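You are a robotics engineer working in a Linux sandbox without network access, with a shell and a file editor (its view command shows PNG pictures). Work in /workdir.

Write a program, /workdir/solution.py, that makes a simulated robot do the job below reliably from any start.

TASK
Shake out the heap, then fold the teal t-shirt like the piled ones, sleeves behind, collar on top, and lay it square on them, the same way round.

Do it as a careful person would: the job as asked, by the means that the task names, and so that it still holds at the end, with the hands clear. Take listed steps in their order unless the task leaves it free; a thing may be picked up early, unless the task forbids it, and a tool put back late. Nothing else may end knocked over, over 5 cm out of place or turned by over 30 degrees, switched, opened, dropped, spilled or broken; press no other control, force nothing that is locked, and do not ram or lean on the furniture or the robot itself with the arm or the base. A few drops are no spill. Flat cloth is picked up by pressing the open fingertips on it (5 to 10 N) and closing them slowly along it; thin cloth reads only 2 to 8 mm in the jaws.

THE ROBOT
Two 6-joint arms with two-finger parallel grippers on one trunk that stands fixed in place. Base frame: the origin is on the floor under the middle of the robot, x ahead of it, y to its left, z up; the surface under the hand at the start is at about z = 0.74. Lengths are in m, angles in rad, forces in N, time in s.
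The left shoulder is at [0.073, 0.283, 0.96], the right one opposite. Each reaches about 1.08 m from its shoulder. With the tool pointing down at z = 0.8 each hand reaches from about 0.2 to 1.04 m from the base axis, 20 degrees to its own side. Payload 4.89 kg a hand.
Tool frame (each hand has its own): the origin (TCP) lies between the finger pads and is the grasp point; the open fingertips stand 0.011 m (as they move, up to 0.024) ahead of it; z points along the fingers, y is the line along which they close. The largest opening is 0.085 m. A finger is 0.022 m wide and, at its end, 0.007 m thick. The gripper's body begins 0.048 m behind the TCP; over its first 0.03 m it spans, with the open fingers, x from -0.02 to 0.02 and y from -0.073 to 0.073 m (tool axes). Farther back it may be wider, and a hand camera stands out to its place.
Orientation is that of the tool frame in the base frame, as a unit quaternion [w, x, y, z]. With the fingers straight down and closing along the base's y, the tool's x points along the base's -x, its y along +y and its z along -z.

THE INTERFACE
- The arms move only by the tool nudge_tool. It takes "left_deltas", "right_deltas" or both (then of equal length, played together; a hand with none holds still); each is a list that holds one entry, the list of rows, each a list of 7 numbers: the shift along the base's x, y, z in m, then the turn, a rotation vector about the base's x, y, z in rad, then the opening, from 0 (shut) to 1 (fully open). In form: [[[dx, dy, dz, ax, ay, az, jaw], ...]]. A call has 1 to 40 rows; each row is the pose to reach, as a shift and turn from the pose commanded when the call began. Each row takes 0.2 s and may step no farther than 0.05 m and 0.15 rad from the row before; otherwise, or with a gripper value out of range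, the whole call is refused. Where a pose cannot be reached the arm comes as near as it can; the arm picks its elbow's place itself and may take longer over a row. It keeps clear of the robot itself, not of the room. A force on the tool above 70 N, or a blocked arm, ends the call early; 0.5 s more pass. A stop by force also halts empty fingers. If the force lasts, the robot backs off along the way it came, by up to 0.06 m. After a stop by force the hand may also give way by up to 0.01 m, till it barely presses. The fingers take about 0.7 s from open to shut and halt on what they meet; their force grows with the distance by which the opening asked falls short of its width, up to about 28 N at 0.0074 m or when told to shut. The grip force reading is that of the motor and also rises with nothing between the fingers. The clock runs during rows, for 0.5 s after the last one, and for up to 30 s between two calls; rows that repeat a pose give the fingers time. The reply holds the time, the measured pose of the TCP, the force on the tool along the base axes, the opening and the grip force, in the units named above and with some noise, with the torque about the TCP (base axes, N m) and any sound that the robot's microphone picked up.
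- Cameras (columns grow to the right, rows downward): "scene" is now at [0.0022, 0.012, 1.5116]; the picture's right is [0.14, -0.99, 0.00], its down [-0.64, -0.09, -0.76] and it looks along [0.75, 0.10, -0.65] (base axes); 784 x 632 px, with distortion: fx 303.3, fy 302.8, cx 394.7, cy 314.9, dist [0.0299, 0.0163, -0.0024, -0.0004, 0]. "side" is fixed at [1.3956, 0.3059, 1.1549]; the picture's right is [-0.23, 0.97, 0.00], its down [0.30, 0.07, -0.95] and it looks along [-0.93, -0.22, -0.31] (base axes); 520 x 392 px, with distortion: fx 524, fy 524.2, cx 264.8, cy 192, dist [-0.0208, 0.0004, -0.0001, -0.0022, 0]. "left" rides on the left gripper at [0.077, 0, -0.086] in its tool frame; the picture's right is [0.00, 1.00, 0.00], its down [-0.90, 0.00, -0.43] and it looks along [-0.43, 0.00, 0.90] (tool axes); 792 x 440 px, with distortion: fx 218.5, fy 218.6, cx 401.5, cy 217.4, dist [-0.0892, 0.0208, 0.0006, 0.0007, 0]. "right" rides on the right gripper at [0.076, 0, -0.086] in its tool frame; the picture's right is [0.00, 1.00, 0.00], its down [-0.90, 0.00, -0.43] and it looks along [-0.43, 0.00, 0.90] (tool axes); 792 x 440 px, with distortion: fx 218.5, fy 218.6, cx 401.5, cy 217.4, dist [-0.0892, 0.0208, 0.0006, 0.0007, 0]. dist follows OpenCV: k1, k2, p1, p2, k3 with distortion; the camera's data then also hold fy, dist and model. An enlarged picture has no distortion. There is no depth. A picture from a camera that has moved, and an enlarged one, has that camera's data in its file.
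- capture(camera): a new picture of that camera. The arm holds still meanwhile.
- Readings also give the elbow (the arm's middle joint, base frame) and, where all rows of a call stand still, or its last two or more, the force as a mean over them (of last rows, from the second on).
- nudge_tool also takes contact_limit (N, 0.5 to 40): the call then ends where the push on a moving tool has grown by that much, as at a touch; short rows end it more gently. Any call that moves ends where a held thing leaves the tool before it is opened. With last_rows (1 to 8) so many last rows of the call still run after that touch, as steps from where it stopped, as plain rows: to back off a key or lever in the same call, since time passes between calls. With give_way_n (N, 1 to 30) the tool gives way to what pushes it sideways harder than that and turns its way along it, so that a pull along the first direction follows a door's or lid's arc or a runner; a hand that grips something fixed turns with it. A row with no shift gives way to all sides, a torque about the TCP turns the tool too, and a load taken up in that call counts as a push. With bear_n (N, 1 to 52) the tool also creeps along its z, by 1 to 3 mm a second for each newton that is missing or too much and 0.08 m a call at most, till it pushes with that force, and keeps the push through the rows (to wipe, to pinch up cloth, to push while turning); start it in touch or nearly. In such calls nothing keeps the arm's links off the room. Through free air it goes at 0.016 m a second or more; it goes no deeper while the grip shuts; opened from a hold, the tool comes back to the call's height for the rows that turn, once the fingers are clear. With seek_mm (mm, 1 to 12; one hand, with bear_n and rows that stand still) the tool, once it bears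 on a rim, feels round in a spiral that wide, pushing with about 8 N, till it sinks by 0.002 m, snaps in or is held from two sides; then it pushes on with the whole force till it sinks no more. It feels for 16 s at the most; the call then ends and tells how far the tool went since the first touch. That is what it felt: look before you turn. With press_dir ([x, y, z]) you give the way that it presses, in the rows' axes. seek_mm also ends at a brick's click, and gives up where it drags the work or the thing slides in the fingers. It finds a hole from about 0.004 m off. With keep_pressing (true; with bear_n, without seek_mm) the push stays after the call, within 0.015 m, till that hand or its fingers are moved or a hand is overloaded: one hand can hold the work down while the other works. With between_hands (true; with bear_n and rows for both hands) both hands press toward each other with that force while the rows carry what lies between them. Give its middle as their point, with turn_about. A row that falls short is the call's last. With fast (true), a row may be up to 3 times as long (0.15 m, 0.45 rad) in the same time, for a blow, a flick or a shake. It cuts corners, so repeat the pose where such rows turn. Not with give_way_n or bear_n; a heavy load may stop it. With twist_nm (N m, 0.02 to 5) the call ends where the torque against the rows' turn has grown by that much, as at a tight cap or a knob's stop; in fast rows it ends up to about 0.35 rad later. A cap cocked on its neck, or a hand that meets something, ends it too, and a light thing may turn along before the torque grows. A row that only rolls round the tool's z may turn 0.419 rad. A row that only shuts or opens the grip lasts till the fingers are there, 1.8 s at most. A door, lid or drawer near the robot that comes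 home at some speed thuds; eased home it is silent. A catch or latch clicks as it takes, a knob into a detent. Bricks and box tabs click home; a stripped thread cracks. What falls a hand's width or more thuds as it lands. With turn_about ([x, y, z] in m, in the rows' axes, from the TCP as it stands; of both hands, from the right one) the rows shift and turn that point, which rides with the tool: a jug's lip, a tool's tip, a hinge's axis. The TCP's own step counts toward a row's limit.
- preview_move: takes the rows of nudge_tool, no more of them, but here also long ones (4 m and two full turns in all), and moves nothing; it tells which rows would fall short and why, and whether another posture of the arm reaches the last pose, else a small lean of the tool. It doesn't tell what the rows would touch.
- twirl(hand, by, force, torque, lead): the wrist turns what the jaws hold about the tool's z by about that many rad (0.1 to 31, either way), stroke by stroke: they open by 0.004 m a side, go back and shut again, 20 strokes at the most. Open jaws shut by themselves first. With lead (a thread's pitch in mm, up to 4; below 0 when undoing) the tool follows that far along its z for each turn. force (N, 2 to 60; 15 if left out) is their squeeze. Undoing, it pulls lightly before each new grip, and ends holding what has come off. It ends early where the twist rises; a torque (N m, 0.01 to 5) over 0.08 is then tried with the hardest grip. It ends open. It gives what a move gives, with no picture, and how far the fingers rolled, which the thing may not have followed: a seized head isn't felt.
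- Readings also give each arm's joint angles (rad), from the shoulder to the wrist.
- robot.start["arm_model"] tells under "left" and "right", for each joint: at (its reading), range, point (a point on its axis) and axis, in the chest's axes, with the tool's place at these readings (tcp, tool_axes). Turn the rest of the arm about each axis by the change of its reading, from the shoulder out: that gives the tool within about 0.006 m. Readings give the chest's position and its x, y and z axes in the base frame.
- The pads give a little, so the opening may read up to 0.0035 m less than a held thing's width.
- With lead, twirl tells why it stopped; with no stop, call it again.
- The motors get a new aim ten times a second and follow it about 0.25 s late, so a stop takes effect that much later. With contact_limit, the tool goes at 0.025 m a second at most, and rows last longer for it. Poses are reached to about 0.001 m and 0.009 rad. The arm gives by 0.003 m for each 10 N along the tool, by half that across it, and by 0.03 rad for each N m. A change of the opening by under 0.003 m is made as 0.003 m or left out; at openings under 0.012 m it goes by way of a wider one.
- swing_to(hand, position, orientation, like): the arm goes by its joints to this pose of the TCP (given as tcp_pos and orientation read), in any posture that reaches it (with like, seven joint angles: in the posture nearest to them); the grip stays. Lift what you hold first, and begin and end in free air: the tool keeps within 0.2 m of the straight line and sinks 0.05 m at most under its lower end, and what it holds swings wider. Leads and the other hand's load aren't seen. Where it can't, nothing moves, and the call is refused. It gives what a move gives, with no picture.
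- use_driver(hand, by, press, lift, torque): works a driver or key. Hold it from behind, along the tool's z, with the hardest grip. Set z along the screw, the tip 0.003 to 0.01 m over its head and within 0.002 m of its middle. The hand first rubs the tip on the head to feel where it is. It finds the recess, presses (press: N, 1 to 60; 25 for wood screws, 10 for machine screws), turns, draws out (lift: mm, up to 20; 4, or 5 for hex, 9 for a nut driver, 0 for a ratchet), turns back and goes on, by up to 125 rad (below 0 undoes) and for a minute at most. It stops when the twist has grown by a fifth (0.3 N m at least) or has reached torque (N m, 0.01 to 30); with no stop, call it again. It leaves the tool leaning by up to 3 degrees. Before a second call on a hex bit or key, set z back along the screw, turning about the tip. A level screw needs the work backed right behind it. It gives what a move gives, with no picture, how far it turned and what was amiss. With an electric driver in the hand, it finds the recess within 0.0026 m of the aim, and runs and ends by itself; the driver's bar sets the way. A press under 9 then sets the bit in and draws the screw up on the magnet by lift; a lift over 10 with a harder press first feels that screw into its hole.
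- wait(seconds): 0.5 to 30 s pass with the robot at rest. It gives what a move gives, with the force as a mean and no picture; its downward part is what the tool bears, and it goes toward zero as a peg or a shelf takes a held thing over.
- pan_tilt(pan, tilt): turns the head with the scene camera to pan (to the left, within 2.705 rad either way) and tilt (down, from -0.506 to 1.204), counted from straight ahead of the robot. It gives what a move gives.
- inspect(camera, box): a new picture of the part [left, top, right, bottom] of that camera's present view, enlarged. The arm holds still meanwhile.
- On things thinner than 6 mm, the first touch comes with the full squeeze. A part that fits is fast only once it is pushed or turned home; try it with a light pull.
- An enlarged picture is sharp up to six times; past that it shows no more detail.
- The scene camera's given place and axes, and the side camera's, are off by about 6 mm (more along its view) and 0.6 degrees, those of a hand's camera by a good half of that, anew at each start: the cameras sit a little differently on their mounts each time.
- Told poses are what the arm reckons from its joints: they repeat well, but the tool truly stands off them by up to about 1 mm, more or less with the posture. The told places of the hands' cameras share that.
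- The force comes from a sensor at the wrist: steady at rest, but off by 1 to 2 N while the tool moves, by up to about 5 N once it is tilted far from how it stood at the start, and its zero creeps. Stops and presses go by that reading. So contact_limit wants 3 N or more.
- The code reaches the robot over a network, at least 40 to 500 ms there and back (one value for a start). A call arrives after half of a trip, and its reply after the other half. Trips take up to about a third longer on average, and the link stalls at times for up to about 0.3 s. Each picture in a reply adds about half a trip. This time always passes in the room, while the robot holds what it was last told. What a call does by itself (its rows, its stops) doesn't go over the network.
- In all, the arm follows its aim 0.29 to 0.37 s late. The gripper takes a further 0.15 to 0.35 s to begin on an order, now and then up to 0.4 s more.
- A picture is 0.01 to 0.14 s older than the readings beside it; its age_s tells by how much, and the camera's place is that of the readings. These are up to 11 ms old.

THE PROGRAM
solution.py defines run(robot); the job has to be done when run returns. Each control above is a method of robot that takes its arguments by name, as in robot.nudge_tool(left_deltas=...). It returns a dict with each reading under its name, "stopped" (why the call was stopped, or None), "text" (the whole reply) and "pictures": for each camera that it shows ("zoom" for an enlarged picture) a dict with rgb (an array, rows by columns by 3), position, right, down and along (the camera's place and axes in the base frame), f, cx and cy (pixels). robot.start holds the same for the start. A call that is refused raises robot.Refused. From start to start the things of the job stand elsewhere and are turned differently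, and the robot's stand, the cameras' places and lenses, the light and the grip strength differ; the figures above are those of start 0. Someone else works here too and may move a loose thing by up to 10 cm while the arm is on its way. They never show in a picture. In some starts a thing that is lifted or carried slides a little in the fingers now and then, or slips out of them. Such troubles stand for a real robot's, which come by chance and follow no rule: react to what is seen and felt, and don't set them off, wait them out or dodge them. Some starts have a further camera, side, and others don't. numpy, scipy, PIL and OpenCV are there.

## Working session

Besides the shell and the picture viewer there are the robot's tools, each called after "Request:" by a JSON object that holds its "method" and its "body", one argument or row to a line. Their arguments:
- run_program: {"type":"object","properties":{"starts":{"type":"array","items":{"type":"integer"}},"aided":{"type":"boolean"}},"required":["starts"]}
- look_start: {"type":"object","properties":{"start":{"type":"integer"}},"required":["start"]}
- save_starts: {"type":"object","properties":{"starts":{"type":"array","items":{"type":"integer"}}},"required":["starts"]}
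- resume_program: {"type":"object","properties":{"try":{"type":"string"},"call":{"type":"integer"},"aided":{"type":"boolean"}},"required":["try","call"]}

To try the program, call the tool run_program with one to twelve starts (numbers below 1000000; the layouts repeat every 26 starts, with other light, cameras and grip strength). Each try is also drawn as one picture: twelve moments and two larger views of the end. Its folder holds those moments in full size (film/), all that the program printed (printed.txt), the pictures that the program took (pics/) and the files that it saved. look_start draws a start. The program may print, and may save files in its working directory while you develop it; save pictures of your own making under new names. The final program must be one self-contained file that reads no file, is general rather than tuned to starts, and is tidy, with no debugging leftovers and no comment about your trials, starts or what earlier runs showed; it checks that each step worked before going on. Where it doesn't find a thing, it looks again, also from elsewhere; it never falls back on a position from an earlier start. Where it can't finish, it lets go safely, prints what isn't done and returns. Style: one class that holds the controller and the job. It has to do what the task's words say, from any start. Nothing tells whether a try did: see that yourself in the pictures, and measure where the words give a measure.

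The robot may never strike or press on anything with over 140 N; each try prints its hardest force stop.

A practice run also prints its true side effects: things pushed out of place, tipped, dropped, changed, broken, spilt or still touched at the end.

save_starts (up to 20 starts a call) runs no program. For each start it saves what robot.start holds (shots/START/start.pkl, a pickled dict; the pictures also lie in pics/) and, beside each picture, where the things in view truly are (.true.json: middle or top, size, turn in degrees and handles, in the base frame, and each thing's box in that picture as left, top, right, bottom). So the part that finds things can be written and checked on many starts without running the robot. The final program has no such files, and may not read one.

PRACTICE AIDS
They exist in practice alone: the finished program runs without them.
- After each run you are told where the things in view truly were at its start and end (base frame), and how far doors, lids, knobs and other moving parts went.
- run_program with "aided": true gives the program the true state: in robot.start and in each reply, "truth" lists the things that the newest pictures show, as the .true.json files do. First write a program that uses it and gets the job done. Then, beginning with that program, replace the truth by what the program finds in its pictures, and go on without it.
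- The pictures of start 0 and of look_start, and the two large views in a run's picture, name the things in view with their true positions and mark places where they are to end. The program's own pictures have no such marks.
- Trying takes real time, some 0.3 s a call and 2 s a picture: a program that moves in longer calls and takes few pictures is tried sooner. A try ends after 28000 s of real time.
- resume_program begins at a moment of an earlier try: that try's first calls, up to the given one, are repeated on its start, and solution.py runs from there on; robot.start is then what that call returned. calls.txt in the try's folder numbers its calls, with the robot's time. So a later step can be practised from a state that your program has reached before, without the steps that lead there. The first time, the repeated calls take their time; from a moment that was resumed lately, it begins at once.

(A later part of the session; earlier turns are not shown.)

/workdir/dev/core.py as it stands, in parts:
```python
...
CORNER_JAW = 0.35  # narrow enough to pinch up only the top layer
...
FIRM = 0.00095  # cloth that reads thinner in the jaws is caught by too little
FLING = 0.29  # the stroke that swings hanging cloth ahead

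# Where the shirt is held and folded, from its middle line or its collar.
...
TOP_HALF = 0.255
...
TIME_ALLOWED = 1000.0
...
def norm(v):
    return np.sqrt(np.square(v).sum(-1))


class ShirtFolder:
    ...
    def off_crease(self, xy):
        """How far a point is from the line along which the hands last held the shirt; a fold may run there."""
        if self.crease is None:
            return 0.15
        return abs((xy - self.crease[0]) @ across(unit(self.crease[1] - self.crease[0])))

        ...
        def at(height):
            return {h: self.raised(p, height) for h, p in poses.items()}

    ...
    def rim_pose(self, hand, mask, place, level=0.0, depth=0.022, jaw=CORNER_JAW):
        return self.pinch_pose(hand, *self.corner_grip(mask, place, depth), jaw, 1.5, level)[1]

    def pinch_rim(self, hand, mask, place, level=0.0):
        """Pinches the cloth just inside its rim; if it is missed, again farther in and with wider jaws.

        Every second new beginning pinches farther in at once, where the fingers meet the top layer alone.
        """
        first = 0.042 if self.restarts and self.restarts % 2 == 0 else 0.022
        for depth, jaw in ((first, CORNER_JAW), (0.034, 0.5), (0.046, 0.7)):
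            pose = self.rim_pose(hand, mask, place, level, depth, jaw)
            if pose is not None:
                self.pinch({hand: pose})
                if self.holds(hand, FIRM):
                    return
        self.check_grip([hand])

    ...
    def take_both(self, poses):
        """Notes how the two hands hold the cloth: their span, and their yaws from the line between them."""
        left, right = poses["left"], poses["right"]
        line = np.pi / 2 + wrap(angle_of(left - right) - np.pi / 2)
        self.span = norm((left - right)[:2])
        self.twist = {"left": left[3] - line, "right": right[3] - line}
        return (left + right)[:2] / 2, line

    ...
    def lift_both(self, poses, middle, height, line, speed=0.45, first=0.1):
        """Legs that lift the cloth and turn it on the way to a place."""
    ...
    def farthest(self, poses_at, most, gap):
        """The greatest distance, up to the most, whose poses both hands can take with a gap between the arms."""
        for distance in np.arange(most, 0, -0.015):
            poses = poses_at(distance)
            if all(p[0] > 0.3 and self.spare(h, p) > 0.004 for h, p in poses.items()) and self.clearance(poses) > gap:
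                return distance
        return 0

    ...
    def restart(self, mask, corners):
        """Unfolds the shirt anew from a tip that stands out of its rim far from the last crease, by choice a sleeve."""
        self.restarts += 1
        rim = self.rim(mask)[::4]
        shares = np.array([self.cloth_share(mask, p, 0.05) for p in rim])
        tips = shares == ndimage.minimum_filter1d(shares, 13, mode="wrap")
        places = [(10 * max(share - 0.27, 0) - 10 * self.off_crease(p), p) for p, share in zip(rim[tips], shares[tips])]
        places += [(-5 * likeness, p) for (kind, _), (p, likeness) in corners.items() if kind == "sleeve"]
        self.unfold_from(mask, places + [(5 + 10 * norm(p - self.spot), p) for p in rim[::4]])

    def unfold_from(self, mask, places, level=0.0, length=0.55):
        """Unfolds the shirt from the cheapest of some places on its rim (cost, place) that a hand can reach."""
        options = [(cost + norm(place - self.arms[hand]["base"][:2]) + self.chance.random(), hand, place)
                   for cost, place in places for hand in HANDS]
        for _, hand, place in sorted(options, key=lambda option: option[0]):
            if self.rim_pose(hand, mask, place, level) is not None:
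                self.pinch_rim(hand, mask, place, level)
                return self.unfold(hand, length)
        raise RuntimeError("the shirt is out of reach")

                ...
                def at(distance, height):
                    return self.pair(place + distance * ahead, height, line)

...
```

```bash
cd /workdir; sed -n 1090,1410p dev/core.py; cat solution.py
```

```text
        A shirt that lies print down is best opened first and turned over afterwards. It is never turned over
        by its shoulders, for that folds the collar down.
        """
        grips = self.spread_grips(mask, fit, corners)
        turning = 0.6 * (not fit["front"] and fit["body"] < 0.9)
        options = []
        for a, b in combinations(grips, 2):
            pair, doubt = (grips[a][0], grips[b][0]), grips[a][1] + grips[b][1]
            if a[0] == b[0] == "shoulder" and not fit["front"]:
                options.append((doubt, [(xy, closing, point * [-1, 1]) for xy, closing, point in pair], False))
            elif a[0] == b[0] or a[1] == b[1]:
                options.append((doubt + turning, pair, True))
                if self.spreads < 2 or not self.is_flat(fit):
                    options.append((doubt + turning + 0.5, pair, False))
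        for doubt, pair, foldable in sorted(options, key=lambda option: option[0]):
            plan = doubt < 2.0 and self.plan_open(pair, CORNER_JAW, 1.0, foldable=foldable)
            if plan:
                return plan
        return None

    def plan_open(self, grips, jaw, slack=0.0, level=0.0, foldable=False):
        """The best way to shake the shirt by two grips and lay it out; if asked, so that it can be folded from there."""
        return self.cheapest([(cost - 30 * min(margin, 0.03), poses, *way)
                              for cost, poses, held in self.plan_hold(grips, jaw, slack, level)
                              for margin, *way in islice(self.spreadings(poses, held, foldable), 1)])

    def open_sites(self, held, lead, foldable):
        """The sites where the held shirt can lie open and be taken up anew, and the hands can start so far off."""
        way, half = self.hang_of(held)[0], norm(held["left"] - held["right"]) / 2
        cloth = self.as_held(held, OUTLINE.clip([-0.21, -1], [0.21, 1]))
        cloth[:, 0] = way * np.maximum(way * cloth[:, 0], -0.04)
        reaches = {h: [(0, SIDE[h] * half, 1.0), (way * lead, SIDE[h] * half, 1.05)] for h in HANDS}
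        ends = self.as_held(held, [point * [side, 1] for point in (HALF_OUTLINE[4], HEM_GRIP) for side in (1, -1)])
        ends = ends[np.argsort(way * ends[:, 0])[2:]]
        holds = [(1.02 if foldable else 0.98, np.array([ends, ends[::-1]]))]
        if foldable:
            folds = [(FOLD_GRIPS * [side, 1])[::order] for side in (1, -1) for order in (1, -1)]
            folds = [fold for fold in folds if self.strip_sites(*self.hang_of(dict(zip(HANDS, fold))))]
            if not folds:
                return []
            holds.append((0.94, self.as_held(held, folds)))
        return self.sites(cloth, reaches, holds, widest=90)

    def spreadings(self, poses, held, foldable):
        """The ways to shake the shirt from both hands and lay it out; it is swung out if the hands cannot start far enough."""
        way = self.hang_of(held)[0]
        depth = (way * self.as_held(held, OUTLINE)[:, 0]).max()
        for lead, least in ((depth - 0.04, -0.005), (0.26, -0.035)):
            for place, turn, margin in self.open_sites(held, lead, foldable):
                if margin < least:
                    continue
                ahead, line = way * heading(turn), turn + np.pi / 2
                self.take_both(poses)

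                def at(distance, height):
                    return self.pair(place + distance * ahead, height, line)

                far = self.farthest(lambda d: at(d, depth + 0.07), depth + 0.04, 0.03)
                if far < lead - 0.02 or foldable and not self.can_fold(held, place, turn):
                    continue
                swing = far < depth - 0.06
                start = far - FLING * swing
                lifting = self.lift_both(poses, place + start * ahead, depth + 0.05, line, first=0.04 + 3 * (poses["left"][2] - self.table_z))
                self.stretch(held)
                top = at(start, depth + 0.1)
                lifting += [(top, 0.3), *self.shake(top, 2), ({}, 0.5)]
                if swing:
                    laying = [(at(far, depth + 0.07), 0.74), (at(0.3 * far, 0.17), 0.74)]
                else:
                    laying = [(at(far, depth + 0.05), 0.4), (at(0.1, 0.11), 0.4)]
                laying.append((self.pair(place, 0.035, line), 0.3))
                if self.can_play(lifting + laying, poses):
                    yield margin - 0.1 * (depth - far), lifting, laying, place + 0.2 * ahead

    # ------------------------------------------------------------------- folding

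    def can_fold(self, held, place, turn):
        """Whether a side could be folded if the held shirt were laid at a site."""
        for side in (1, -1):
            grips = [(place + self.as_held(held, p) @ axes_at(turn), turn + angle_of(self.as_held(held, p) - self.as_held(held, p + [1, 0])), p)
                     for p in FOLD_GRIPS * [side, 1]]
            if any(any(self.side_foldings(*hold[1:])) for hold in self.plan_hold(grips, FOLD_JAW, gap=0.035)):
                return True
        return False

    def plan_side_fold(self, mask, fit):
        """Pinches on the fold line of one side, at the shoulder and at the hem."""
        options = []
        corners = self.free_corners(mask, fit, 0.045)
        aside = 0.6 * np.clip(fit["print_aside"], -0.025, 0.025)
        for side in (1, -1):
            grips = [self.edge_grip(mask, fit, side * x + aside, top) for x, top in zip(FOLD_GRIPS[:, 0], (True, False))]
            if all(grips) and ("hem", side) in corners:
                grips = [(xy, closing, point * [side, 1]) for (xy, closing, _), point in zip(grips, FOLD_GRIPS)]
                options += [(cost - 4 * corners["hem", side][1] - 30 * min(margin, 0.03), poses, *way)
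                            for cost, poses, held in self.plan_hold(grips, FOLD_JAW)
                            for margin, *way in islice(self.side_foldings(poses, held), 1)]
        return self.cheapest(options)

    def plan_undo(self, mask, strip):
        """Pinches near both ends of one side of the strip, to let the other side fall open."""
        steps = np.arange(0.03, 0.2, 0.002)
        for side in sorted((1, -1), key=strip["ragged"].get):
            grips = []
            for along in (strip["collar"] - 0.055, strip["hem"] + 0.03):
                line = strip["mark"] + np.c_[np.full(len(steps), along), side * steps] @ strip["axes"]
                k = max(np.argmin(self.sample(mask, line)) - 9, 0)
                grips.append((line[k], angle_of(strip["axes"][1]), (-side * max(steps[k], 0.07), along + PRINT[1])))
            plan = self.plan_open(grips, 0.45, 0.6, 0.003)
            if plan:
                return plan
        return None

    def strip_sites(self, way, collar_hand):
        """The sites for the held side's fold from which both hands can take the strip on to the pile."""
        key = way, collar_hand

        def works(place, turn, margin):
            middle = place + way * (HALF_STRIP - 0.02) * heading(turn)
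            return margin > -0.01 and self.plan_lay(middle, turn + SIDE[collar_hand] * np.pi / 2, HALF_SPANS[:1], 0.018)

        if key not in self.known_sites:
            near, far = -way * 0.025, way * (2 * HALF_STRIP + 0.015)
            reaches = {h: [(0, SIDE[h] * 0.2, 0.98), (far, SIDE[h] * 0.2, 1.03),
                           (way * (HALF_STRIP - 0.02) + (-0.085 if h == collar_hand else 0.085), 0, 0.96)] for h in HANDS}
            sites = self.sites([(near, 0.24), (far, 0.24), (far, -0.24), (near, -0.24)], reaches, favoured=-SIDE[collar_hand] * 0.5)
            self.known_sites[key] = list(islice((site for site in sites if works(*site)), 6))
        return self.known_sites[key]

    def side_foldings(self, poses, held):
        """The ways to lift the shirt by one side's fold line and lay it down over its other side."""
        way, collar_hand = self.hang_of(held)
        grip = abs(held["left"][0] + held["right"][0]) / 2
        width = grip + HALF_STRIP - ROLL
        far, height = width + OVERRUN, grip + SLEEVE[0] + 0.04
        start, taper = far - (height - width), SIDE[collar_hand] * (STRIP_WIDTHS[0] - STRIP_WIDTHS[1])
        for end, turn, margin in self.strip_sites(way, collar_hand):
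            ahead, line = way * heading(turn), turn + np.pi / 2
            place, slanted = end + PULL * ahead, line - way * SIDE[collar_hand] * SLANT / 0.4
            lifting = self.lift_both(poses, place + start * ahead, height, slanted)
            self.stretch(held)
            top = self.pair(place + start * ahead, height, slanted)
            lifting += [(top, 0.3), *self.shake(top, 1, 0.04)]
            arc = [(self.pair(place + a * far * ahead, z * width + 0.02 * (1 - z), line, z * taper), 0.18)
                   for a, z in ((0.52, 0.76), (0.24, 0.47), (0.08, 0.21))]
            laying = [({}, 0.5, 3), (self.pair(place + far * ahead, width, slanted, taper), 0.18), ({}, 0.1), *arc,
                      (self.pair(place, 0.034, line), 0.12), (self.pair(end, 0.032, line), 0.08)]
            if self.can_play(lifting + laying, poses):
                yield margin, lifting, laying, place + grip * ahead

    def fold_sides(self, *plan):
        self.stage, self.spreads = "strip", 0
        self.carry(*plan)

    def is_neat(self, strip):
        """Whether both side folds are straight and where they belong; later strips are judged more mildly."""
        allowed = min(0.013 + 0.001 * self.strips, 0.02)
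        return ((np.abs(strip["widths"] - STRIP_WIDTHS) < allowed + np.array([0.002, 0.007])).all()
                and abs(strip["offset"]) < allowed and max(strip["ragged"].values()) < allowed + 0.002
                and abs(strip["collar"] + PRINT[1]) < 0.025 and strip["collar"] - strip["hem"] > 0.42)

    def line_on_pile(self, held):
        return np.pi / 2 + wrap(self.pile["turn"] - (held["right"][0] < held["left"][0]) * np.pi)

    def plan_half_fold(self, strip):
        """Pinches across the middle of the strip."""
        along = strip["collar"] - TOP_HALF
        centre = (strip["edges"][1] + strip["edges"][-1]) / 2
        return self.plan_lay(strip["mark"] + (along, np.polyval(centre, along)) @ strip["axes"],
                             angle_of(strip["axes"][0] + strip["axes"][1] * centre[0]))

    def plan_lay(self, middle, facing, spans=HALF_SPANS, gap=0.003, level=0.004):
        """Lifts the shirt by a line across it, so that it hangs in half, and lays it on the pile collar first."""
        options = []
        for span in spans:
            grips = [(middle + s * span * across(heading(facing)), facing, (-s * span, MIDDLE[1])) for s in (1, -1)]
            for cost, poses, held in self.plan_hold(grips, FOLD_JAW, level=level, line=self.line_on_pile, gap=gap):
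                lifting, laying = self.lay_legs(poses, self.line_on_pile(held))
                if self.gap_on(lifting + laying, poses) > gap:
                    options.append((cost, poses, lifting, laying, self.pile["middle"]))
            if options:
                break
        return self.cheapest(options)

    def lay_legs(self, poses, line):
        """Legs that lay the halved shirt on the pile; it is swung ahead if the hands cannot get over the pile's far edge."""
        collar, top = heading(self.pile["turn"]), self.pile["top"] - self.table_z
        fold = self.pile["middle"] - collar * (TOP_HALF / 2 - 0.023)

        def at(ahead, height):
            return self.pair(fold + ahead * collar, top + height, line)

        self.take_both(poses)
        far = self.farthest(lambda d: at(d, TOP_HALF), TOP_HALF + 0.01, 0.0)
        swing = far < TOP_HALF - 0.03
        start, high = far - FLING * swing, TOP_HALF + 0.06
        lifting = self.lift_both(poses, fold + start * collar, top + high, line, 0.3, top + high + 0.01)
        self.span += 0.008
        lifting.append(({h: p + np.r_[(start - far) * collar, np.zeros(5)] for h, p in at(far, high).items()}, 0.2, 2))
        if swing:
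            laying = [(at(far, high), 0.74), ({}, 0.74), (at(far, high - 0.145), 0.74), (at(0.8 * far, 0.08), 0.74)]
        else:
            laying = [(at(far, TOP_HALF), 0.15)]
        return lifting, [({}, 0.5), *laying, (at(0.04, 0.06), 0.18), (at(0, 0.034), 0.12)]

    def is_square(self, lie):
        """Whether the folded shirt is smooth and matches the pile; later ones are judged more mildly."""
        allowed = min(0.02 + 0.0015 * self.packets, 0.025)
        return lie["wrinkles"] < 0.05 + 0.015 * self.packets and allowed > max(
            np.abs(lie["shift"]).max(), lie["jut"].max(), lie["jut"].sum(0).max() - 0.004,
            lie["sticking_out"] + 0.005, np.abs(lie["aside"]).max() - 0.002)

    def stack(self, strip, plan):
        """Folds the strip in half onto the pile and checks it; if it does not lie well, takes it off while there is time."""
        self.stage = "spoilt"
        self.carry(*plan)
        lie = self.on_pile(strip)
        if lie and self.is_square(lie):
            return "The t-shirt is shaken out, folded and lies on the pile."
        if lie and self.state["clock"] > TIME_ALLOWED - TIME_TO_REFOLD:
            return "Not done: the t-shirt lies folded on the pile, but not neatly, and the time is up."
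        self.packets += 1
        plan = lie and self.plan_take_off(lie)
        if plan:
            self.pinch(plan[0])
            if all(map(self.holds, HANDS)):
                return self.put_down(*plan[1:])
            self.move(*self.release({h: self.pose(h) for h in HANDS}))
        return self.pull_off_pile()

    def plan_take_off(self, lie):
        """Pinches both shoulders of the folded shirt, to lay it back on the table as a strip."""
        axes = axes_at(self.pile["turn"])
        for back in (0.06, 0.08):
            grips = [(self.pile["middle"] + (lie["neck"] + (-back, side * 0.066)) @ axes, self.pile["turn"], (-side * 0.066, -back))
                     for side in (1, -1)]
            plan = self.plan_open(grips, 0.4, 0.3, self.pile["top"] - self.table_z + 0.01)
            if plan:
                return plan
        return None

    def pull_off_pile(self):
        """Takes the shirt off the pile by any place on its rim."""
        places = [(0.0, place) for place in self.outline_of(self.pile, -0.01)]
        self.unfold_from(self.off_pile < 0, places, self.pile["top"] - self.table_z + 0.012, 0.42)

    # ------------------------------------------------------------------- the job

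    def step(self):
        """Looks at the shirt and does what it needs next; gives the closing words once the job is at its end."""
        shirt = self.locate()
        if not shirt:
            return self.pull_off_pile()
        mask, motif = shirt
        if self.stage == "heap" and self.grabs < 3:
            return self.unfold(self.grab_heap(mask), 0.4)
        strip = self.stage in ("strip", "spoilt") and self.as_strip(mask, motif)
        if strip:
            if self.stage == "strip" and self.is_neat(strip):
                self.measure_pile(self.pile["middle"], self.pile["top"])
                plan = self.plan_half_fold(strip)
                if plan:
                    return self.stack(strip, plan)
            self.strips += self.stage == "strip"
            plan = self.plan_undo(mask, strip)
            if plan:
                return self.spread(*plan)
        fit = self.fit(mask, motif)
        if strip or not self.is_known(fit):
            return self.restart(mask, {})
        plan = self.is_flat(fit) and self.plan_side_fold(mask, fit)
        if plan:
            return self.fold_sides(*plan)
        corners = self.free_corners(mask, fit, 0.08)
        plan = self.spreads < 6 and self.plan_spread(mask, fit, corners)
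        return self.spread(*plan) if plan else self.restart(mask, corners)

    @staticmethod
    def is_known(fit):
        """Whether enough of the shirt lies open to tell its parts."""
        least = 0.54 if fit["explained"] > 0.48 else 0.6 if fit["print_aside"] is not None else 0.75
        return fit["outside"] < 0.12 and fit["open"] > least

    def is_flat(self, fit):
        return fit["print_aside"] is not None and fit["body"] > (0.945 if self.spreads < 3 else 0.9)

    def recover(self, trouble):
        """Goes on with a hand that still carries the shirt and had no part in the trouble; else lets go."""
        self.crease = None
        for hand in HANDS:
            if self.holds(hand) and self.pose(hand)[2] > self.table_z + 0.15 and f"{hand} hand" not in str(trouble):
                with suppress(*self.troubles):
                    self.move(({OTHER[hand]: self.raised(self.pose(OTHER[hand]), 0.004, 0.7)}, 0.1, 4))
                    return self.unfold(hand)
                break
        self.let_go()

    def run(self):
        setbacks, trouble = 0, None
        while self.state["clock"] < TIME_ALLOWED and setbacks < 8:
            try:
                if self.pile is None:
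                    self.survey()
                outcome = self.step()
                if outcome:
                    return print(outcome)
                setbacks = 0
            except self.troubles as error:
                setbacks, trouble = setbacks + 1, error
                self.recover(error)
        self.let_go()
        print(f"Not done: the t-shirt does not lie folded on the pile ({trouble if setbacks else 'the time is up'}).")


def run(robot):
    ShirtFolder(robot).run()
import sys, os
sys.path.insert(0, '/workdir/dev')
from dbg import *
class Exp(Dbg):
    forced = False
    tested = False
    nvar = 0
    def is_square(self, lie):
        ok = super().is_square(lie); self.log('SQUARE', ok)
        if not self.forced and self.state['clock'] < 200:
            self.forced = True
            return False
        return ok
    def plan_half_fold(self, strip):
        if self.pile['middle'][1] < -0.45 and self.nvar % 3 == 2:
            along = strip["collar"] - TOP_HALF
            centre = (strip["edges"][1] + strip["edges"][-1]) / 2
            return self.plan_lay(strip["mark"] + (along, np.polyval(centre, along)) @ strip["axes"],
                                 angle_of(strip["axes"][0] + strip["axes"][1] * centre[0]), (0.07,))
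        return super().plan_half_fold(strip)
    def swings(self, poses, lifting, laying, spot):
        e = laying[-1][0]; line = np.pi / 2 + wrap(angle_of(e['left'] - e['right']) - np.pi / 2)
        collar, top = heading(self.pile["turn"]), self.pile["top"] - self.table_z
        fold = self.pile["middle"] - collar * (TOP_HALF / 2 - 0.023)
        at = lambda a, z: self.pair(fold + a * collar, top + z, line)
        self.take_both(poses); F1 = self.farthest(lambda d: at(d, TOP_HALF), TOP_HALF + 0.01, 0.0); self.span += 0.008; F0 = F1 - 0.035
        def moved(P, by, dz=0): return {h: p + np.r_[by * collar, dz, np.zeros(4)] for h, p in P.items()}
        def variant(F, H, wait, pump=0, half=0, dip=0, rate=0.143):
            far = at(F, H); back = moved(far, -FLING + 0.05 * (dip > 0))
            if half:
                b2 = at(F - FLING, H)
                for h in HANDS: back[h][4:6] += unit(b2[h][4:6] - far[h][4:6]) * min(0.74, norm(b2[h][4:6] - far[h][4:6]))
            legs = [(back, 0.74)] * pump + ([(moved(far, -0.12, 0.03), 0.74), (moved(far, 0, -0.05), 0.74)] if dip else [(far, 0.74)]) + [(far, 0.74)] * wait
            z = H
            while z - rate > 0.1:
                z -= rate; legs.append((at(F1 - 0.005 if z < 0.22 else F, z), 0.74))
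            legs.append((at(0.8 * F1, 0.08), 0.74))
            return (far if pump else back), legs
        V = {'1 F1 w1': variant(F1, .315, 1), '2 F1 w1 P': variant(F1, .315, 1, 1), '3 F1 w1 half': variant(F1, .315, 1, half=1),
             '4 F0 w1': variant(F0, .315, 1), '5 F0 w1 P': variant(F0, .315, 1, 1), '6 F1 w0': variant(F1, .315, 0), '7 F1 w0 P': variant(F1, .315, 0, 1),
             '8 F0 H40': variant(F0, .40, 0), '9 F0 H40 P': variant(F0, .40, 0, 1), '10 F1 H28 w1': variant(F1, .28, 1), '11 F1 w2': variant(F1, .315, 2),
             '12 F0 dip': variant(F0, .32, 1, 1, dip=1), '13 F0 w0': variant(F0, .315, 0), '14 F0 H28 w0': variant(F0, .275, 0),
             '15 none': (at(F1, .315), [(at(F1, .25), 0.15), (at(F1, .15), 0.15)])}
        names = list(V); k = 5 * (self.nvar % 3); names = names[k:] + names[:k]
        self.pinch(poses); self.check_grip(HANDS); self.move(*lifting[:-1])
        for i, name in enumerate(names):
            if self.state['clock'] > 400: break
            start, legs = V[name]
            self.move(*([(at(0.0, 0.2), 0.4), (at(0.0, 0.33), 0.4)] if i else []), (start, 0.3), ({}, 0.3, 2)); self.check_grip(HANDS)
            legs = [({}, 0.5), *legs, (at(0.04, 0.06), 0.18), (at(0, 0.034), 0.12)]
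            self.log('VARIANT', name, 'F', round(F1, 3), 'rows', len(self.route(legs)['left']))
            self.move(*legs)
            self.pictures = {c: self.photo(c) for c in ('right', 'scene')}
            self.note('v' + name.split()[0], z=self.pile['top'] + 0.012)
        self.move(*self.release(laying[-1][0]))
    def stack(self, strip, plan):
        if not self.tested and self.pile['middle'][1] < -0.45:
            self.tested = self.forced = True; self.stage = 'spoilt'
            self.swings(*plan); self.on_pile(strip)
            return 'experiment over'
        done = super().stack(strip, plan); self.log('RESULT', done)
        return done
def run(robot):
    try:
        d = Exp(robot); d.nvar = which_start(robot) // 26
        core.TIME_ALLOWED = 340; core.TIME_TO_REFOLD = 90
        d.run()
    except Exception:
        open('log.txt', 'a').write(traceback.format_exc()); print(traceback.format_exc()[-600:])
```

```bash
cd /workdir; ls runs | tail -15; d=$(ls -d runs/015_* | head -1); ls $d | head -40; ls $d/pics | head; head -c 1500 $d/calls.txt; echo; cat dev/dbg.py; cat tools/t_sw.py; cat tools/all4.sh
```

```text
014_start916
014_start945
014_start973
015_start1145
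015_start1149
015_start1150
015_start1153
015_start1155
015_start1161
015_start1167
015_start1169
015_start1170
015_start1174
015_start1179
015_start1205
c14_end_side.png
calls.txt
d01_pile.pkl
d02_heap.pkl
d03_line.pkl
d04_line.pkl
d05_line.pkl
d06_fit-dg.pkl
d07_fit-spA.pkl
d08_fit-sp.pkl
d09_strip-side.pkl
d10_fit-undo.pkl
d11_fit-spA.pkl
d12_strip-side.pkl
d13_pile.pkl
d14_end.pkl
film
film.png
log.txt
pics
printed.txt
solution.py
table.npz
000_left.json
000_left.png
000_right.json
000_right.png
000_scene.json
000_scene.png
000_side.json
000_side.png
001_scene.json
001_scene.png
1 0.2 s capture
2 2.8 s nudge_tool
3 3.1 s capture
4 3.5 s capture
5 4.0 s capture
6 6.9 s nudge_tool
7 7.2 s capture
8 7.7 s capture
9 8.2 s capture
10 11.4 s nudge_tool
11 14.4 s nudge_tool
12 15.8 s nudge_tool
13 17.8 s nudge_tool
14 18.1 s capture
15 18.6 s capture
16 19.1 s capture
17 23.0 s nudge_tool
18 27.9 s nudge_tool
19 29.4 s nudge_tool
20 29.8 s capture
21 30.2 s capture
22 32.9 s nudge_tool
23 35.3 s nudge_tool
24 37.9 s nudge_tool
25 43.6 s nudge_tool
26 45.2 s nudge_tool
27 45.6 s capture
28 46.0 s capture
29 48.7 s nudge_tool
30 50.9 s nudge_tool
31 53.4 s nudge_tool
32 59.3 s nudge_tool
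33 61.6 s nudge_tool
34 62.0 s capture
35 62.4 s capture
36 65.1 s nudge_tool
37 67.7 s nudge_tool
38 72.5 s nudge_tool
39 75.3 s nudge_tool
40 77.6 s nudge_tool
41 79.9 s nudge_tool
42 80.2 s capture
43 80.8 s capture
44 81.2 s capture
45 85.8 s nudge_tool
46 89.0 s nudge_tool
47 92.8 s nudge_tool
48 96.9 s nudge_tool
49 99.9 s nudge_tool
50 101.7 s nudge_tool
51 102.0 s capture
52 102.5 s capture
53 103.0 s capture
54 107.0 s nudge_tool
55 111.6 s nudge_tool
56 115.5 s nudge_tool
57 118.5 s nudge_tool
58 120.7 s nudge_tool
59 122.8 s nudge_tool
60 123.1 s capture
61 123.5 s capture
62 124.0 s capture
63 127.1 s nudge_tool
64 130.2 s nudge_tool
65 133.1 s nudge_tool
66 139.3 s nudge_tool
67 141.5 s nudge_tool
68 143.3 s nudge_tool
69 143.6 s capture
70 144.1 s capture
71 144.6 s capture
72 147.6 s nudge_tool
73 151.0 s nudge_tool
74 155.4 s nudge_tool
75 158.6 s nudge_tool
7
import time, json, pickle, sys, traceback
import core
from core import *
class Dbg(ShirtFolder):
    """Development logging."""
    def log(self,*a):
        with open('log.txt','a') as f: print(*a,file=f)
    def call(self,name,**k):
        t=time.time(); cpu=time.process_time()-getattr(self,'cpu',0)
        try: r=super().call(name,**k)
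        except self.robot.Refused as e:
            self.log('  REFUSED',name,e); raise
        self.cpu=time.process_time()
        self.ncall=getattr(self,'ncall',0)+1
        if r.get('truth'): self.truth=r['truth']
        if 'left_tcp_pos' in r:
            n=len((k.get('left_deltas') or k.get('right_deltas') or [[]])[0])
            opt={a:b for a,b in k.items() if 'deltas' not in a and a!='fast' and name!='swing_to'}
            self.log(f"  [{self.ncall}] {name[:5]} n={n} {opt or ''} cpu {cpu:.1f} real {time.time()-t:.0f} t={r['clock']}",' | '.join(f"{h[0]} {np.round(r[h+'_tcp_pos'],3).tolist()} w{r[h+'_grip_width']} F{np.round(r[h+'_contact_force']).astype(int).tolist()}" for h in HANDS))
            for l in r['text'].split('\n'):
                if l and not any(l.startswith(x) for x in('left_','right_','clock','chest','head','left joints','right joints')): self.log('      !',l[:250])
        return r
    def shirt_truth(self):
        for t in getattr(self,'truth',None) or self.robot.start.get('truth',[]):
            if t['name']=='teal t-shirt': return t
    def note(self,name=None,mask=None,pts=(),motif=None,lines=(),text=None,cameras=(),z=None):
        np.set_printoptions(precision=3,suppress=True,linewidth=300,legacy='1.25')
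        if text is not None:
            if isinstance(text,dict): text={k:(np.round(np.asarray(v,float),3).tolist() if not isinstance(v,dict) else {a:np.round(b,3).tolist() for a,b in v.items()}) for k,v in text.items()}
            self.log(name or '',str(text).replace('\n','').replace('array',''))
        if name is None: return
        self.nshow=getattr(self,'nshow',0)+1
        for c in cameras:
            if c in self.robot.start['pictures'] or c=='scene':
                cv2.imwrite(f'c{self.nshow:02d}_{name}_{c}.png',self.call('capture',camera=c)['pictures'][c]['rgb'][:,:,::-1])
        t=self.shirt_truth()
        if t: self.log('   truth',name,'open',t['lies_open'],t['own_corners'],t['neck'],'top',t['top_z'],'corners',t['corners'])
        pickle.dump(dict(name=name,pictures=self.pictures,truth=getattr(self,'truth',None),state={k:v for k,v in self.state.items() if k!='pictures'},jaw=self.jaw,pile=self.pile,
             mask=None if mask is None else np.packbits(mask),motif=None if motif is None else np.packbits(motif),pts=pts,lines=lines,z=z or (self.pile['z'] if name=='pile' else 0.744)),open(f'd{self.nshow:02d}_{name}.pkl','wb'))
        if name=='pile': np.savez_compressed('table.npz',table=self.table.astype(np.float16),clutter=self.clutter)
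    last=''
    def measure_pile(self,*a):
        super().measure_pile(*a); self.note('pile',lines=[self.outline_of(self.pile)],text=self.pile)
        self.log('   truth pile',[(t['centre'],t['yaw']) for t in getattr(self,'truth',None) or [] if t['name'].startswith('folded')])
    def find_shirt(self):
        r=super().find_shirt()
        if r and sys._getframe(1).f_code.co_name=='draw_out': self.note('line',r[0],[],r[1])
        return r
    def grab_heap(self,mask):
        self.note('heap',mask); return super().grab_heap(mask)
    def fit(self,mask,motif):
        f=super().fit(mask,motif); c=self.free_corners(mask,f,0.08)
        self.note('fit'+self.last,mask,[p[0] for p in c.values()],motif,lines=[f['origin']+OUTLINE@f['axes']],text=dict(f,clean={k[0][0]+str(k[1]):v[1] for k,v in c.items()})); self.last=''
        return f
    def as_strip(self,mask,motif):
        s=super().as_strip(mask,motif)
        if s:
            n=getattr(self,'held_side',1); e=lambda side:side*np.polyval(s['edges'][side],[s['collar']-0.04,0,s['hem']+0.02])
            self.note('strip'+self.last,mask,[],motif,text=dict(s,near=e(n),far=e(-n))); self.last=''
        return s
    def on_pile(self,strip):
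        r=super().on_pile(strip)
        self.note('end',cameras=('side',),z=self.pile['top']+0.012,lines=[self.outline_of(self.pile)],text=r or 'none')
        self.log('   truth pile',[(t['centre'],t['yaw']) for t in getattr(self,'truth',None) or [] if t['name'].startswith('folded')])
        return r
    def plan_hold(self,*a,**k):
        r=super().plan_hold(*a,**k)
        if not hasattr(self,'helds'): self.helds={}
        for c,p,h in r: self.helds[id(p)]=(p,h)
        return r
    def kind_of(self,held):
        a,b=held.values()
        k='hem' if max(a[1],b[1])<-0.3 else 'sh%d'%round(50*abs(a[0]-b[0])) if min(a[1],b[1])>-0.3 else 'sp' if self.stage=='open' else 'undo'
        return k+('' if self.as_held(held,MIDDLE)[0]>0 else 'A')
    def carry(self,poses,lifting,legs,spot):
        held=self.helds[id(poses)][1]; e=legs[-1][0]; a=lambda p:round(np.degrees(wrap(angle_of(p['left']-p['right'])-np.pi/2)))
        self.log('CARRY',self.last,'from',a(poses),'to',a(e),'end',np.round((e['left']+e['right'])[:2]/2,2),'swing',any(l[1]==0.74 for l in legs),held)
        return super().carry(poses,lifting,legs,spot)
    def spread(self,poses,*a):
        held=self.helds[id(poses)][1]; self.last='-'+self.kind_of(held); self.log('SPREAD',self.last); return super().spread(poses,*a)
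    def plan_take_off(self,lie):
        r=super().plan_take_off(lie); self.last='-off'; self.log('TAKEOFF',bool(r)); return r
    def spread_grips(self,*a):
        g=super().spread_grips(*a); self.log('GRIPS',{k[0][0]+str(k[1]):(round(v[1],2),round(float(v[0][2][0]),2)) for k,v in g.items()}); return g
    def fold_sides(self,poses,*a):
        held=self.helds[id(poses)][1]; self.held_side=-int(np.sign(held['left'][0])); self.last='-side'+('' if self.as_held(held,MIDDLE)[0]>0 else 'A'); self.log('SIDEFOLD',self.last); return super().fold_sides(poses,*a)
    def open_diagonal(self):
        self.last='-dg'; self.log('DIAG',round(norm(self.pose('left')[:2]-self.pose('right')[:2]),3)); return super().open_diagonal()
    def stack(self,strip,plan):
        self.last='-stack'; self.log('STACK span',round(norm(plan[0]['left'][:2]-plan[0]['right'][:2]),3),'gap',round(self.gap_on(plan[1]+plan[2],plan[0]),3)); return super().stack(strip,plan)
    def recover(self,e):
        self.note(text=('trouble',e))
        if not isinstance(e,RuntimeError): self.log(traceback.format_exc())
        return super().recover(e)
    def unfold(self,hand,length=0.55):
        self.log('UNFOLD',hand,length); return super().unfold(hand,length)
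    def pinch(self,poses):
        super().pinch(poses)
        if not all(self.holds(h) for h in poses): self.log('MISSED',poses)
def which_start(robot):
    import os
    return int(os.getcwd().split('start')[-1].split('_')[0].split('/')[0])
class Proxy:
    def __init__(s,robot,start): s.r=robot; s.start=start
    def __getattr__(s,n): return getattr(s.r,n)
def resumed(cls,robot,folder,dump):
    """A controller in the state of an earlier try's dump."""
    import glob
    n=int(folder.split('start')[-1].split('_')[0]); base=pickle.load(open(f'/workdir/shots/{n%26}/start.pkl','rb'))
    b=cls(Proxy(robot,base)); d=pickle.load(open(glob.glob(f'/workdir/runs/{folder}/d{dump:02d}_*.pkl')[0],'rb'))
    t=np.load(f'/workdir/runs/{folder}/table.npz'); b.table=t['table'].astype(float); b.clutter=t['clutter']
    b.set_pile(dict(dict(mark=d['pile']['middle']),**d['pile'])); b.pictures=d['pictures']; b.jaw=d['jaw']; b.truth=d['truth']; b.stage='open'
    b.state=robot.start if 'left_tcp_pos' in robot.start else d['state']
    if d['mask'] is not None: b.find_shirt()
    return b
def run_number():
    import os
    return int(os.path.basename(os.getcwd()).split('_')[0])
from synth import *
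class W(S):
    def stack(s,strip,plan):
        poses,lifting,laying,spot=plan
        P=s.route(laying,lifting[-1][0]); c=heading(s.pile['turn']); fold=s.pile['middle']-c*(TOP_HALF/2-0.023)
        print('start',lifting[-1][0])
        for l,r in zip(P['left'],P['right']): print(round(((l+r)[:2]/2-fold)@c,3),round(l[2]-s.pile['top'],3),'L',l[3:6],round(s.spare('left',l),3),'R',r[3:6],round(s.spare('right',r),3),round(s.clearance(dict(left=l,right=r)),3))
        return 'x'
core.TIME_ALLOWED=225; core.TIME_TO_REFOLD=0
n=int(sys.argv[1]); b=folder(n,W); b.st='heap'; b.robot=Mock(n); b.troubles=(RuntimeError,Mock.Refused); b.heap=b.spot=L[n]['heap']; b.out=[]; b.drawn=[]; b.helds={}
b.run(); print(b.out)
S="${@:-1 5 6 11 17 23}"
(OUT=a python3 synth.py $S; FLIP=1 OUT=b python3 synth.py $S) | grep -v "^The t-shirt" > /tmp/s1.txt 2>&1 &
(BACK=1 OUT=c python3 synth.py $S; BACK=1 FLIP=1 OUT=d python3 synth.py $S) | grep -v "^The t-shirt" > /tmp/s2.txt 2>&1; wait; cat /tmp/s1.txt /tmp/s2.txt
python3 -c "
import cv2,numpy as np; cv2.imwrite('../view/a.png',np.vstack([cv2.imread(f'../view/{n}.png') for n in 'abcd']))"
```

```bash
cd /workdir/dev; python3 - <<'E'
s=open('core.py').read()
def rep(a,b):
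    global s
    assert s.count(a)==1,(s.count(a),a)
    s=s.replace(a,b)
rep('''        self.take_both(poses)
        far = self.farthest(lambda d: at(d, TOP_HALF), TOP_HALF + 0.01, 0.0)
        swing = far < TOP_HALF - 0.03
        start, high = far - FLING * swing, TOP_HALF + 0.06
        lifting = self.lift_both(poses, fold + start * collar, top + high, line, 0.3, top + high + 0.01)
        self.span += 0.008
        lifting.append(({h: p + np.r_[(start - far) * collar, np.zeros(5)] for h, p in at(far, high).items()}, 0.2, 2))
        if swing:
            laying = [(at(far, high), 0.74), ({}, 0.74), (at(far, high - 0.145), 0.74), (at(0.8 * far, 0.08), 0.74)]
        else:
            laying = [(at(far, TOP_HALF), 0.15)]
''','''        self.take_both(poses)
        far = self.farthest(lambda d: at(d, TOP_HALF), TOP_HALF + 0.01, 0.0)
        swing = far < TOP_HALF - 0.03
        start, high = far - 0.035 * swing, TOP_HALF + 0.06 + 0.005 * swing
        lifting = self.lift_both(poses, fold + start * collar, top + high, line, 0.3, top + high + 0.01)
        self.span += 0.008
        lifting.append((at(start, high), 0.2, 2))
        if swing:
            strokes = [{h: p + np.r_[ahead * collar, up, np.zeros(4)] for h, p in at(start, high).items()} for ahead, up in SWING]
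            laying = [({}, 0.5, 2), *((goals, 0.74) for goals in (*strokes, at(far - 0.005, 0.177), at(0.8 * far, 0.08)))]
        else:
            laying = [(at(far, TOP_HALF), 0.15)]
''')
rep('''FLING = 0.29  # the stroke that swings hanging cloth ahead
''','''FLING = 0.29  # the stroke that swings the hanging shirt ahead
SWING = ((-0.24, 0), (-0.12, 0.03), (0, -0.05), (0, 0))  # the strokes, ahead and up, that do so with the halved one
''')
rep('''    def pinch_rim(self, hand, mask, place, level=0.0):
        """Pinches the cloth just inside its rim; if it is missed, again farther in and with wider jaws.

        Every second new beginning pinches farther in at once, where the fingers meet the top layer alone.
        """
        first = 0.042 if self.restarts and self.restarts % 2 == 0 else 0.022
        for depth, jaw in ((first, CORNER_JAW), (0.034, 0.5), (0.046, 0.7)):
''','''    def pinch_rim(self, hand, mask, place, level=0.0, inside=0.022):
        """Pinches the cloth just inside its rim; if it is missed, again farther in and with wider jaws."""
        for depth, jaw in ((inside, CORNER_JAW), (0.034, 0.5), (0.046, 0.7)):
''')
rep('''        """Unfolds the shirt anew from a tip that stands out of its rim far from the last crease, by choice a sleeve."""
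        self.restarts += 1
        rim = self.rim(mask)[::4]
''','''        """Unfolds the shirt anew from a tip that stands out of its rim far from the last crease, by choice a sleeve.

        If that did not open it, it may be rolled up; then it is taken by its top layer alone, halfway along a side.
        """
        self.restarts += 1
        rim = self.rim(mask)[::4]
        if self.restarts % 2 == 0:
            places = [(20 * norm(p - self.spot) - 20 * self.off_crease(p), p) for p in rim[::2]]
            return self.unfold_from(mask, places, length=0.47, inside=0.042)
''')
rep('''    def unfold_from(self, mask, places, level=0.0, length=0.55):''','''    def unfold_from(self, mask, places, level=0.0, length=0.55, inside=0.022):''')
rep('''            if self.rim_pose(hand, mask, place, level) is not None:
                self.pinch_rim(hand, mask, place, level)
''','''            if self.rim_pose(hand, mask, place, level, inside) is not None:
                self.pinch_rim(hand, mask, place, level, inside)
''')
rep('''            return self.restart(mask, {})
        plan = self.is_flat''','''            return self.restart(mask, {})
        self.restarts = 0
        plan = self.is_flat''')
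rep('''        allowed = min(0.02 + 0.0015 * self.packets, 0.025)
''','''        allowed = min(0.02 + 0.008 * self.state["clock"] / TIME_ALLOWED, 0.025)
''')
open('core.py','w').write(s)
E
cd ../tools; cat synth.py | head -120; python3 t_sw.py 9; BACK=1 python3 t_sw.py 23
```

```text
"""Runs the stages on ideal cloth shapes; reports reach and clearance along all paths."""
from offline import *
from mock import Mock
import traceback, core
sys.path.insert(0,'/workdir')
Base=ShirtFolder
if os.environ.get('EXP'):
    import solution; Base=solution.Exp
def rigid(src,dst):
    a=angle_of(dst[1]-dst[0])-angle_of(src[1]-src[0]); R=axes_at(a)
    return lambda p:(np.asarray(p)-src.mean(0))@R+dst.mean(0)
VASE=np.array([(-0.018,-0.095),(0.018,-0.095),(0.04,-0.16),(0.04,-0.215),(-0.04,-0.215),(-0.04,-0.16)])
w=HALF_STRIP; STRIP=[(w-.003,-0.017),(0.05,0.01),(-0.05,0.01),(-w+.003,-0.017),(-w-.003,-0.45),(w+.003,-0.45)]
class S(Base):
    def log(s,*a): pass
    def note(s,*a,**k): pass
    def call(s,*a,**k): return ShirtFolder.call(s,*a,**k)
    def photo(s,c): return None
    def track_pile(s): pass
    def restart(s,*a): s.out.append('RESTART'); s.FLIP=-s.FLIP; return super().restart(*a)
    def pull_off_pile(s): s.out.append('PULL'); s.st='heap'; return super().pull_off_pile()
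    def measure_pile(s,*a): s.look(s.pile['middle'],apart=0.13,height=0.3)
    def on_pile(s,strip): s.look(s.pile['middle'],apart=0.13,height=0.33); s.nlay=getattr(s,'nlay',0)+1; return dict(shift=np.zeros(2),jut=np.zeros((2,2)),sticking_out=0.1*(s.nlay<=int(os.environ.get('BAD',0))),aside=np.zeros(2),wrinkles=0.02,neck=np.array([0.125,0]))
    def recover(s,e): s.out.append('TROUBLE '+str(sys.exc_info()[1])); raise KeyError
    def is_flat(s,fit): return super().is_flat(fit) and (s.spreads>=int(os.environ.get('NS',0)))
    def route(s,legs,start=None):
        if sys._getframe(1).f_code.co_name!='move': return super().route(legs,start)
        paths=super().route(legs); n=max(map(len,paths.values()))
        sp=min(s.spare(h,p) for h,ps in paths.items() for p in ps); cl=min(s.clearance({h:paths[h][k] for h in paths}) for k in range(n))
        f=sys._getframe(2); f=f.f_back if f.f_code.co_name in('put_down',) else f
        if sp<-0.012 or cl<0.01: s.out.append(f'<<{f.f_code.co_name} reach {sp:.3f} clear {cl:.3f} L{sys._getframe(2).f_lineno}>>')
        return paths
    def find_shirt(s):
        mo=np.zeros(GRID,bool)
        if s.st=='heap': m=norm(s.cells-s.heap)<0.09
        elif s.st=='line': m=s.fill(s.line); s.drawn.append(([s.line],(120,120,120)))
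        else: m=np.any([s.fill(p) for p in s.polys],0); mo=s.fill(s.vase) if s.vase is not None else mo; s.drawn.append((s.polys,s.col))
        m=m&(s.table>0)&(s.off_pile>0.015); s.spot=s.cells[m].mean(0); return m,mo
    def look(s,spot,hands=HANDS,*a,**k):
        if len(hands)==1:
            p=s.pose(OTHER[hands[0]])[:2]; d=unit(spot-p); l=0.3 if s.st=='heap' else 0.53; s.st='line'
            s.line=np.array([p+across(d)*0.02,p+d*(l-0.1)+across(d)*0.06,p+d*l,p+d*(l-0.1)-across(d)*0.06,p-across(d)*0.02])
        super().look(spot,hands,*a,**k)
    def put_down(s,lifting,legs,*a):
        s.end=np.array([legs[-1][0][h][:2] for h in HANDS if h in legs[-1][0]]); super().put_down(lifting,legs,*a)
        if getattr(s,'offheld',None): s.put(s.offheld,STRIP); s.col=(255,128,0); s.out.append('off'); s.offheld=None
    def plan_take_off(s,lie):
        r=super().plan_take_off(lie); s.offheld=r and s.helds[id(r[0])][1]; return r
    def open_diagonal(s):
        r=super().open_diagonal(); s.st='flat'; s.out.append('diag'); s.col=(255,0,255)
        if os.environ.get('TEE'):
            for m in(1,-1):
                T=rigid(np.array([(m*0.25,-0.115),(-m*0.25,-0.115)]),s.end); n=across(unit(s.end[0]-s.end[1]))
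                if (T(MIDDLE)-s.end[0])@n>0: break
            s.polys=[T(np.c_[OUTLINE[:,0],np.minimum(OUTLINE[:,1],-0.1)])]; s.vase=None if s.BACK else T(VASE); return
        for m in(1,-1):
            O=OUTLINE*[m,1]; src=np.array([HEM*[-m,1]+[m*0.018,0.018],SLEEVE*[m,1]-[m*0.02,0.01]]); H=s.end[::s.FLIP]; T=rigid(src,H); P=T(O)
            n=across(unit(s.end[0]-s.end[1]))
            if (T(SLEEVE*[-m,1])-H[0])@n>0: break
        side=(P-H[0])@n; s.polys=[P-np.minimum(side,0)[:,None]*n,P-2*np.minimum(side,0)[:,None]*n]
        s.vase=None if s.BACK else T(VASE); return r
    def put(s,held,poly):
        T=rigid(np.array([held[h] for h in HANDS]),s.end); s.polys=[T(poly)]; s.vase=T(VASE)
        f=getattr(s,'lastfit',None); s.lastfit=None
        if f is not None and ((s.start[0]-f['origin'])@f['axes'][0])*(1 if f['front'] else -1)*held['left'][0]<0: s.vase=None; s.out.append('down:')
    def fit(s,*a):
        s.lastfit=super().fit(*a); return s.lastfit
    def plan_hold(s,*a,**k):
        r=super().plan_hold(*a,**k)
        for c,p,h in r: s.helds[id(p)]=(p,h)
        return r
    def carry(s,poses,lifting,legs,spot):
        held=s.helds[id(poses)][1]; s.start=[poses[h][:2] for h in HANDS]; super().carry(poses,lifting,legs,spot); a,b=held.values(); e=legs[-1][0]; an=lambda p:round(np.degrees(wrap(angle_of(p['left']-p['right'])-np.pi/2)))
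        if s.stage=='strip': k='FOLD'; s.put(held,STRIP); s.col=(255,255,0)
        elif s.stage=='spoilt':
            if a[1]<-0.15: s.out.append('lay%.3f/%.3f'%(norm(poses['left'][:2]-poses['right'][:2]),s.gap_on(lifting+legs,poses))+'~'*any(l[1]==0.74 for l in legs)); return
            k='off'; s.put(held,STRIP); s.col=(255,128,0)
        elif max(a[1],b[1])<-0.3: k='hem'; s.put(held,OUTLINE); s.col=(0,200,0)
        elif min(a[1],b[1])>-0.3: k='sh'; s.put(held,OUTLINE.clip([-.195,-1],[.195,1])); s.col=(0,0,255)
        else:
            n=np.sign(a[0]); lim=0.195 if abs(a[0])>0.13 else 0.1; k='sp' if lim>0.15 else 'undo'; s.put(held,np.c_[n*np.minimum(n*OUTLINE[:,0],lim),OUTLINE[:,1]]); s.col=(255,0,0) if k=='undo' else (0,255,255)
        s.out.append(k+'A'*int(s.as_held(held,MIDDLE)[0]<0)+f'({an(poses)},{an(e)})'+'~'*any(l[1]==0.74 for l in legs))
S.BACK=bool(os.environ.get('BACK')); S.FLIP=-1 if os.environ.get('FLIP') else 1
if __name__=='__main__':
  ims=[]; core.TIME_ALLOWED=300; core.TIME_TO_REFOLD=0
  for n in map(int,sys.argv[1:] or range(26)):
    b=folder(n,S); b.st='heap'; b.robot=Mock(n); b.troubles=(RuntimeError,Mock.Refused); b.heap=b.spot=L[n]['heap']; b.out=[]; b.drawn=[]; b.helds={}; t0=time.time()
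    try: b.run()
    except KeyError: pass
    except Exception: traceback.print_exc()
    print(n,round(b.state['clock']),f'cpu{time.time()-t0:.0f}',' '.join(b.out)[:700],flush=True)
    im=np.full((*GRID,3),40,np.uint8); im[b.table>0]=(190,160,120); im[b.off_pile<0]=(40,130,120)
    for polys,col in b.drawn: cv2.polylines(im,[np.round(b.to_cell(p)[:,::-1]).astype(np.int32) for p in polys],True,col,3)
    im=cv2.resize(np.ascontiguousarray(im[440::-1,800:100:-1]),None,fx=0.45,fy=0.45,interpolation=cv2.INTER_AREA); cv2.putText(im,str(n),(3,15),0,.6,(255,255,255),2); ims.append(im)
  sheet([ims],os.environ.get('OUT','a'))
start {'left': array([ 0.668, -0.42 ,  1.101, -1.78 ,  0.338, -0.909,  0.   ]), 'right': array([ 0.641, -0.548,  1.101, -1.78 ,  0.073,  0.342,  0.   ])}
0.065 0.32 L [-1.78   0.338 -0.909] 0.006 R [-1.78   0.073  0.342] 0.186 0.095
0.065 0.32 L [-1.78   0.338 -0.909] 0.006 R [-1.78   0.073  0.342] 0.186 0.095
0.065 0.32 L [-1.78   0.338 -0.909] 0.006 R [-1.78   0.073  0.342] 0.186 0.095
-0.055 0.32 L [-1.78   0.338 -0.909] 0.093 R [-1.78   0.073  0.342] 0.245 0.095
-0.175 0.32 L [-1.78   0.338 -0.909] 0.171 R [-1.78   0.073  0.342] 0.122 0.095
-0.055 0.35 L [-1.78   0.338 -0.909] 0.084 R [-1.78   0.073  0.342] 0.245 0.095
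0.065 0.27 L [-1.78   0.338 -0.909] 0.017 R [-1.78   0.073  0.342] 0.216 0.095
0.065 0.32 L [-1.78   0.338 -0.909] 0.006 R [-1.78   0.073  0.342] 0.186 0.095
0.095 0.177 L [-1.78   0.348 -0.901] 0.006 R [-1.78   0.073  0.342] 0.236 0.095
0.08 0.08 L [-1.78   0.254 -0.785] 0.007 R [-1.78   0.073  0.342] 0.283 0.086
0.06 0.07 L [-1.78   0.191 -0.707] 0.011 R [-1.78   0.073  0.342] 0.305 0.079
0.04 0.06 L [-1.78   0.128 -0.629] 0.013 R [-1.78   0.073  0.342] 0.328 0.073
0.02 0.047 L [-1.78   0.069 -0.548] 0.012 R [-1.78   0.073  0.342] 0.321 0.067
0.0 0.034 L [-1.78   0.01  -0.468] 0.009 R [-1.78   0.073  0.342] 0.301 0.061
x
['diag', 'sh(38,-20)', 'FOLD(70,-20)']
start {'left': array([ 0.492, -0.254,  1.101, -3.089, -0.269, -0.145,  0.   ]), 'right': array([ 0.363, -0.261,  1.101,  0.052,  0.35 ,  0.018,  0.   ])}
0.155 0.32 L [-3.089 -0.269 -0.145] 0.008 R [0.052 0.35  0.018] 0.02 0.096
0.155 0.32 L [-3.089 -0.269 -0.145] 0.008 R [0.052 0.35  0.018] 0.02 0.096
0.155 0.32 L [-3.089 -0.269 -0.145] 0.008 R [0.052 0.35  0.018] 0.02 0.096
0.035 0.32 L [-3.089 -0.269 -0.145] 0.09 R [0.052 0.35  0.018] 0.106 0.096
-0.085 0.32 L [-3.089 -0.269 -0.145] 0.16 R [0.052 0.35  0.018] 0.209 0.096
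0.035 0.35 L [-3.089 -0.269 -0.145] 0.073 R [0.052 0.35  0.018] 0.106 0.096
0.155 0.27 L [-3.089 -0.269 -0.145] 0.031 R [0.052 0.35  0.018] 0.02 0.096
0.155 0.32 L [-3.089 -0.269 -0.145] 0.008 R [0.052 0.35  0.018] 0.02 0.096
0.185 0.177 L [-3.089 -0.323 -0.061] 0.016 R [0.052 0.35  0.018] 0.002 0.098
0.152 0.08 L [-3.089 -0.35  -0.018] 0.055 R [0.052 0.35  0.018] 0.021 0.098
0.124 0.075 L [-3.089 -0.35  -0.018] 0.078 R [0.052 0.35  0.018] 0.04 0.098
0.096 0.07 L [-3.089 -0.35  -0.018] 0.101 R [0.052 0.35  0.018] 0.059 0.098
0.068 0.065 L [-3.089 -0.35  -0.018] 0.124 R [0.052 0.35  0.018] 0.08 0.098
0.04 0.06 L [-3.089 -0.35  -0.018] 0.146 R [0.052 0.35  0.018] 0.102 0.098
0.02 0.047 L [-3.089 -0.35  -0.018] 0.164 R [0.052 0.35  0.018] 0.119 0.098
0.0 0.034 L [-3.089 -0.35  -0.018] 0.181 R [0.052 0.35  0.018] 0.135 0.098
x
['diag', 'down:', 'sh(27,40)', 'hem(39,60)', 'FOLD(-30,-20)']
```

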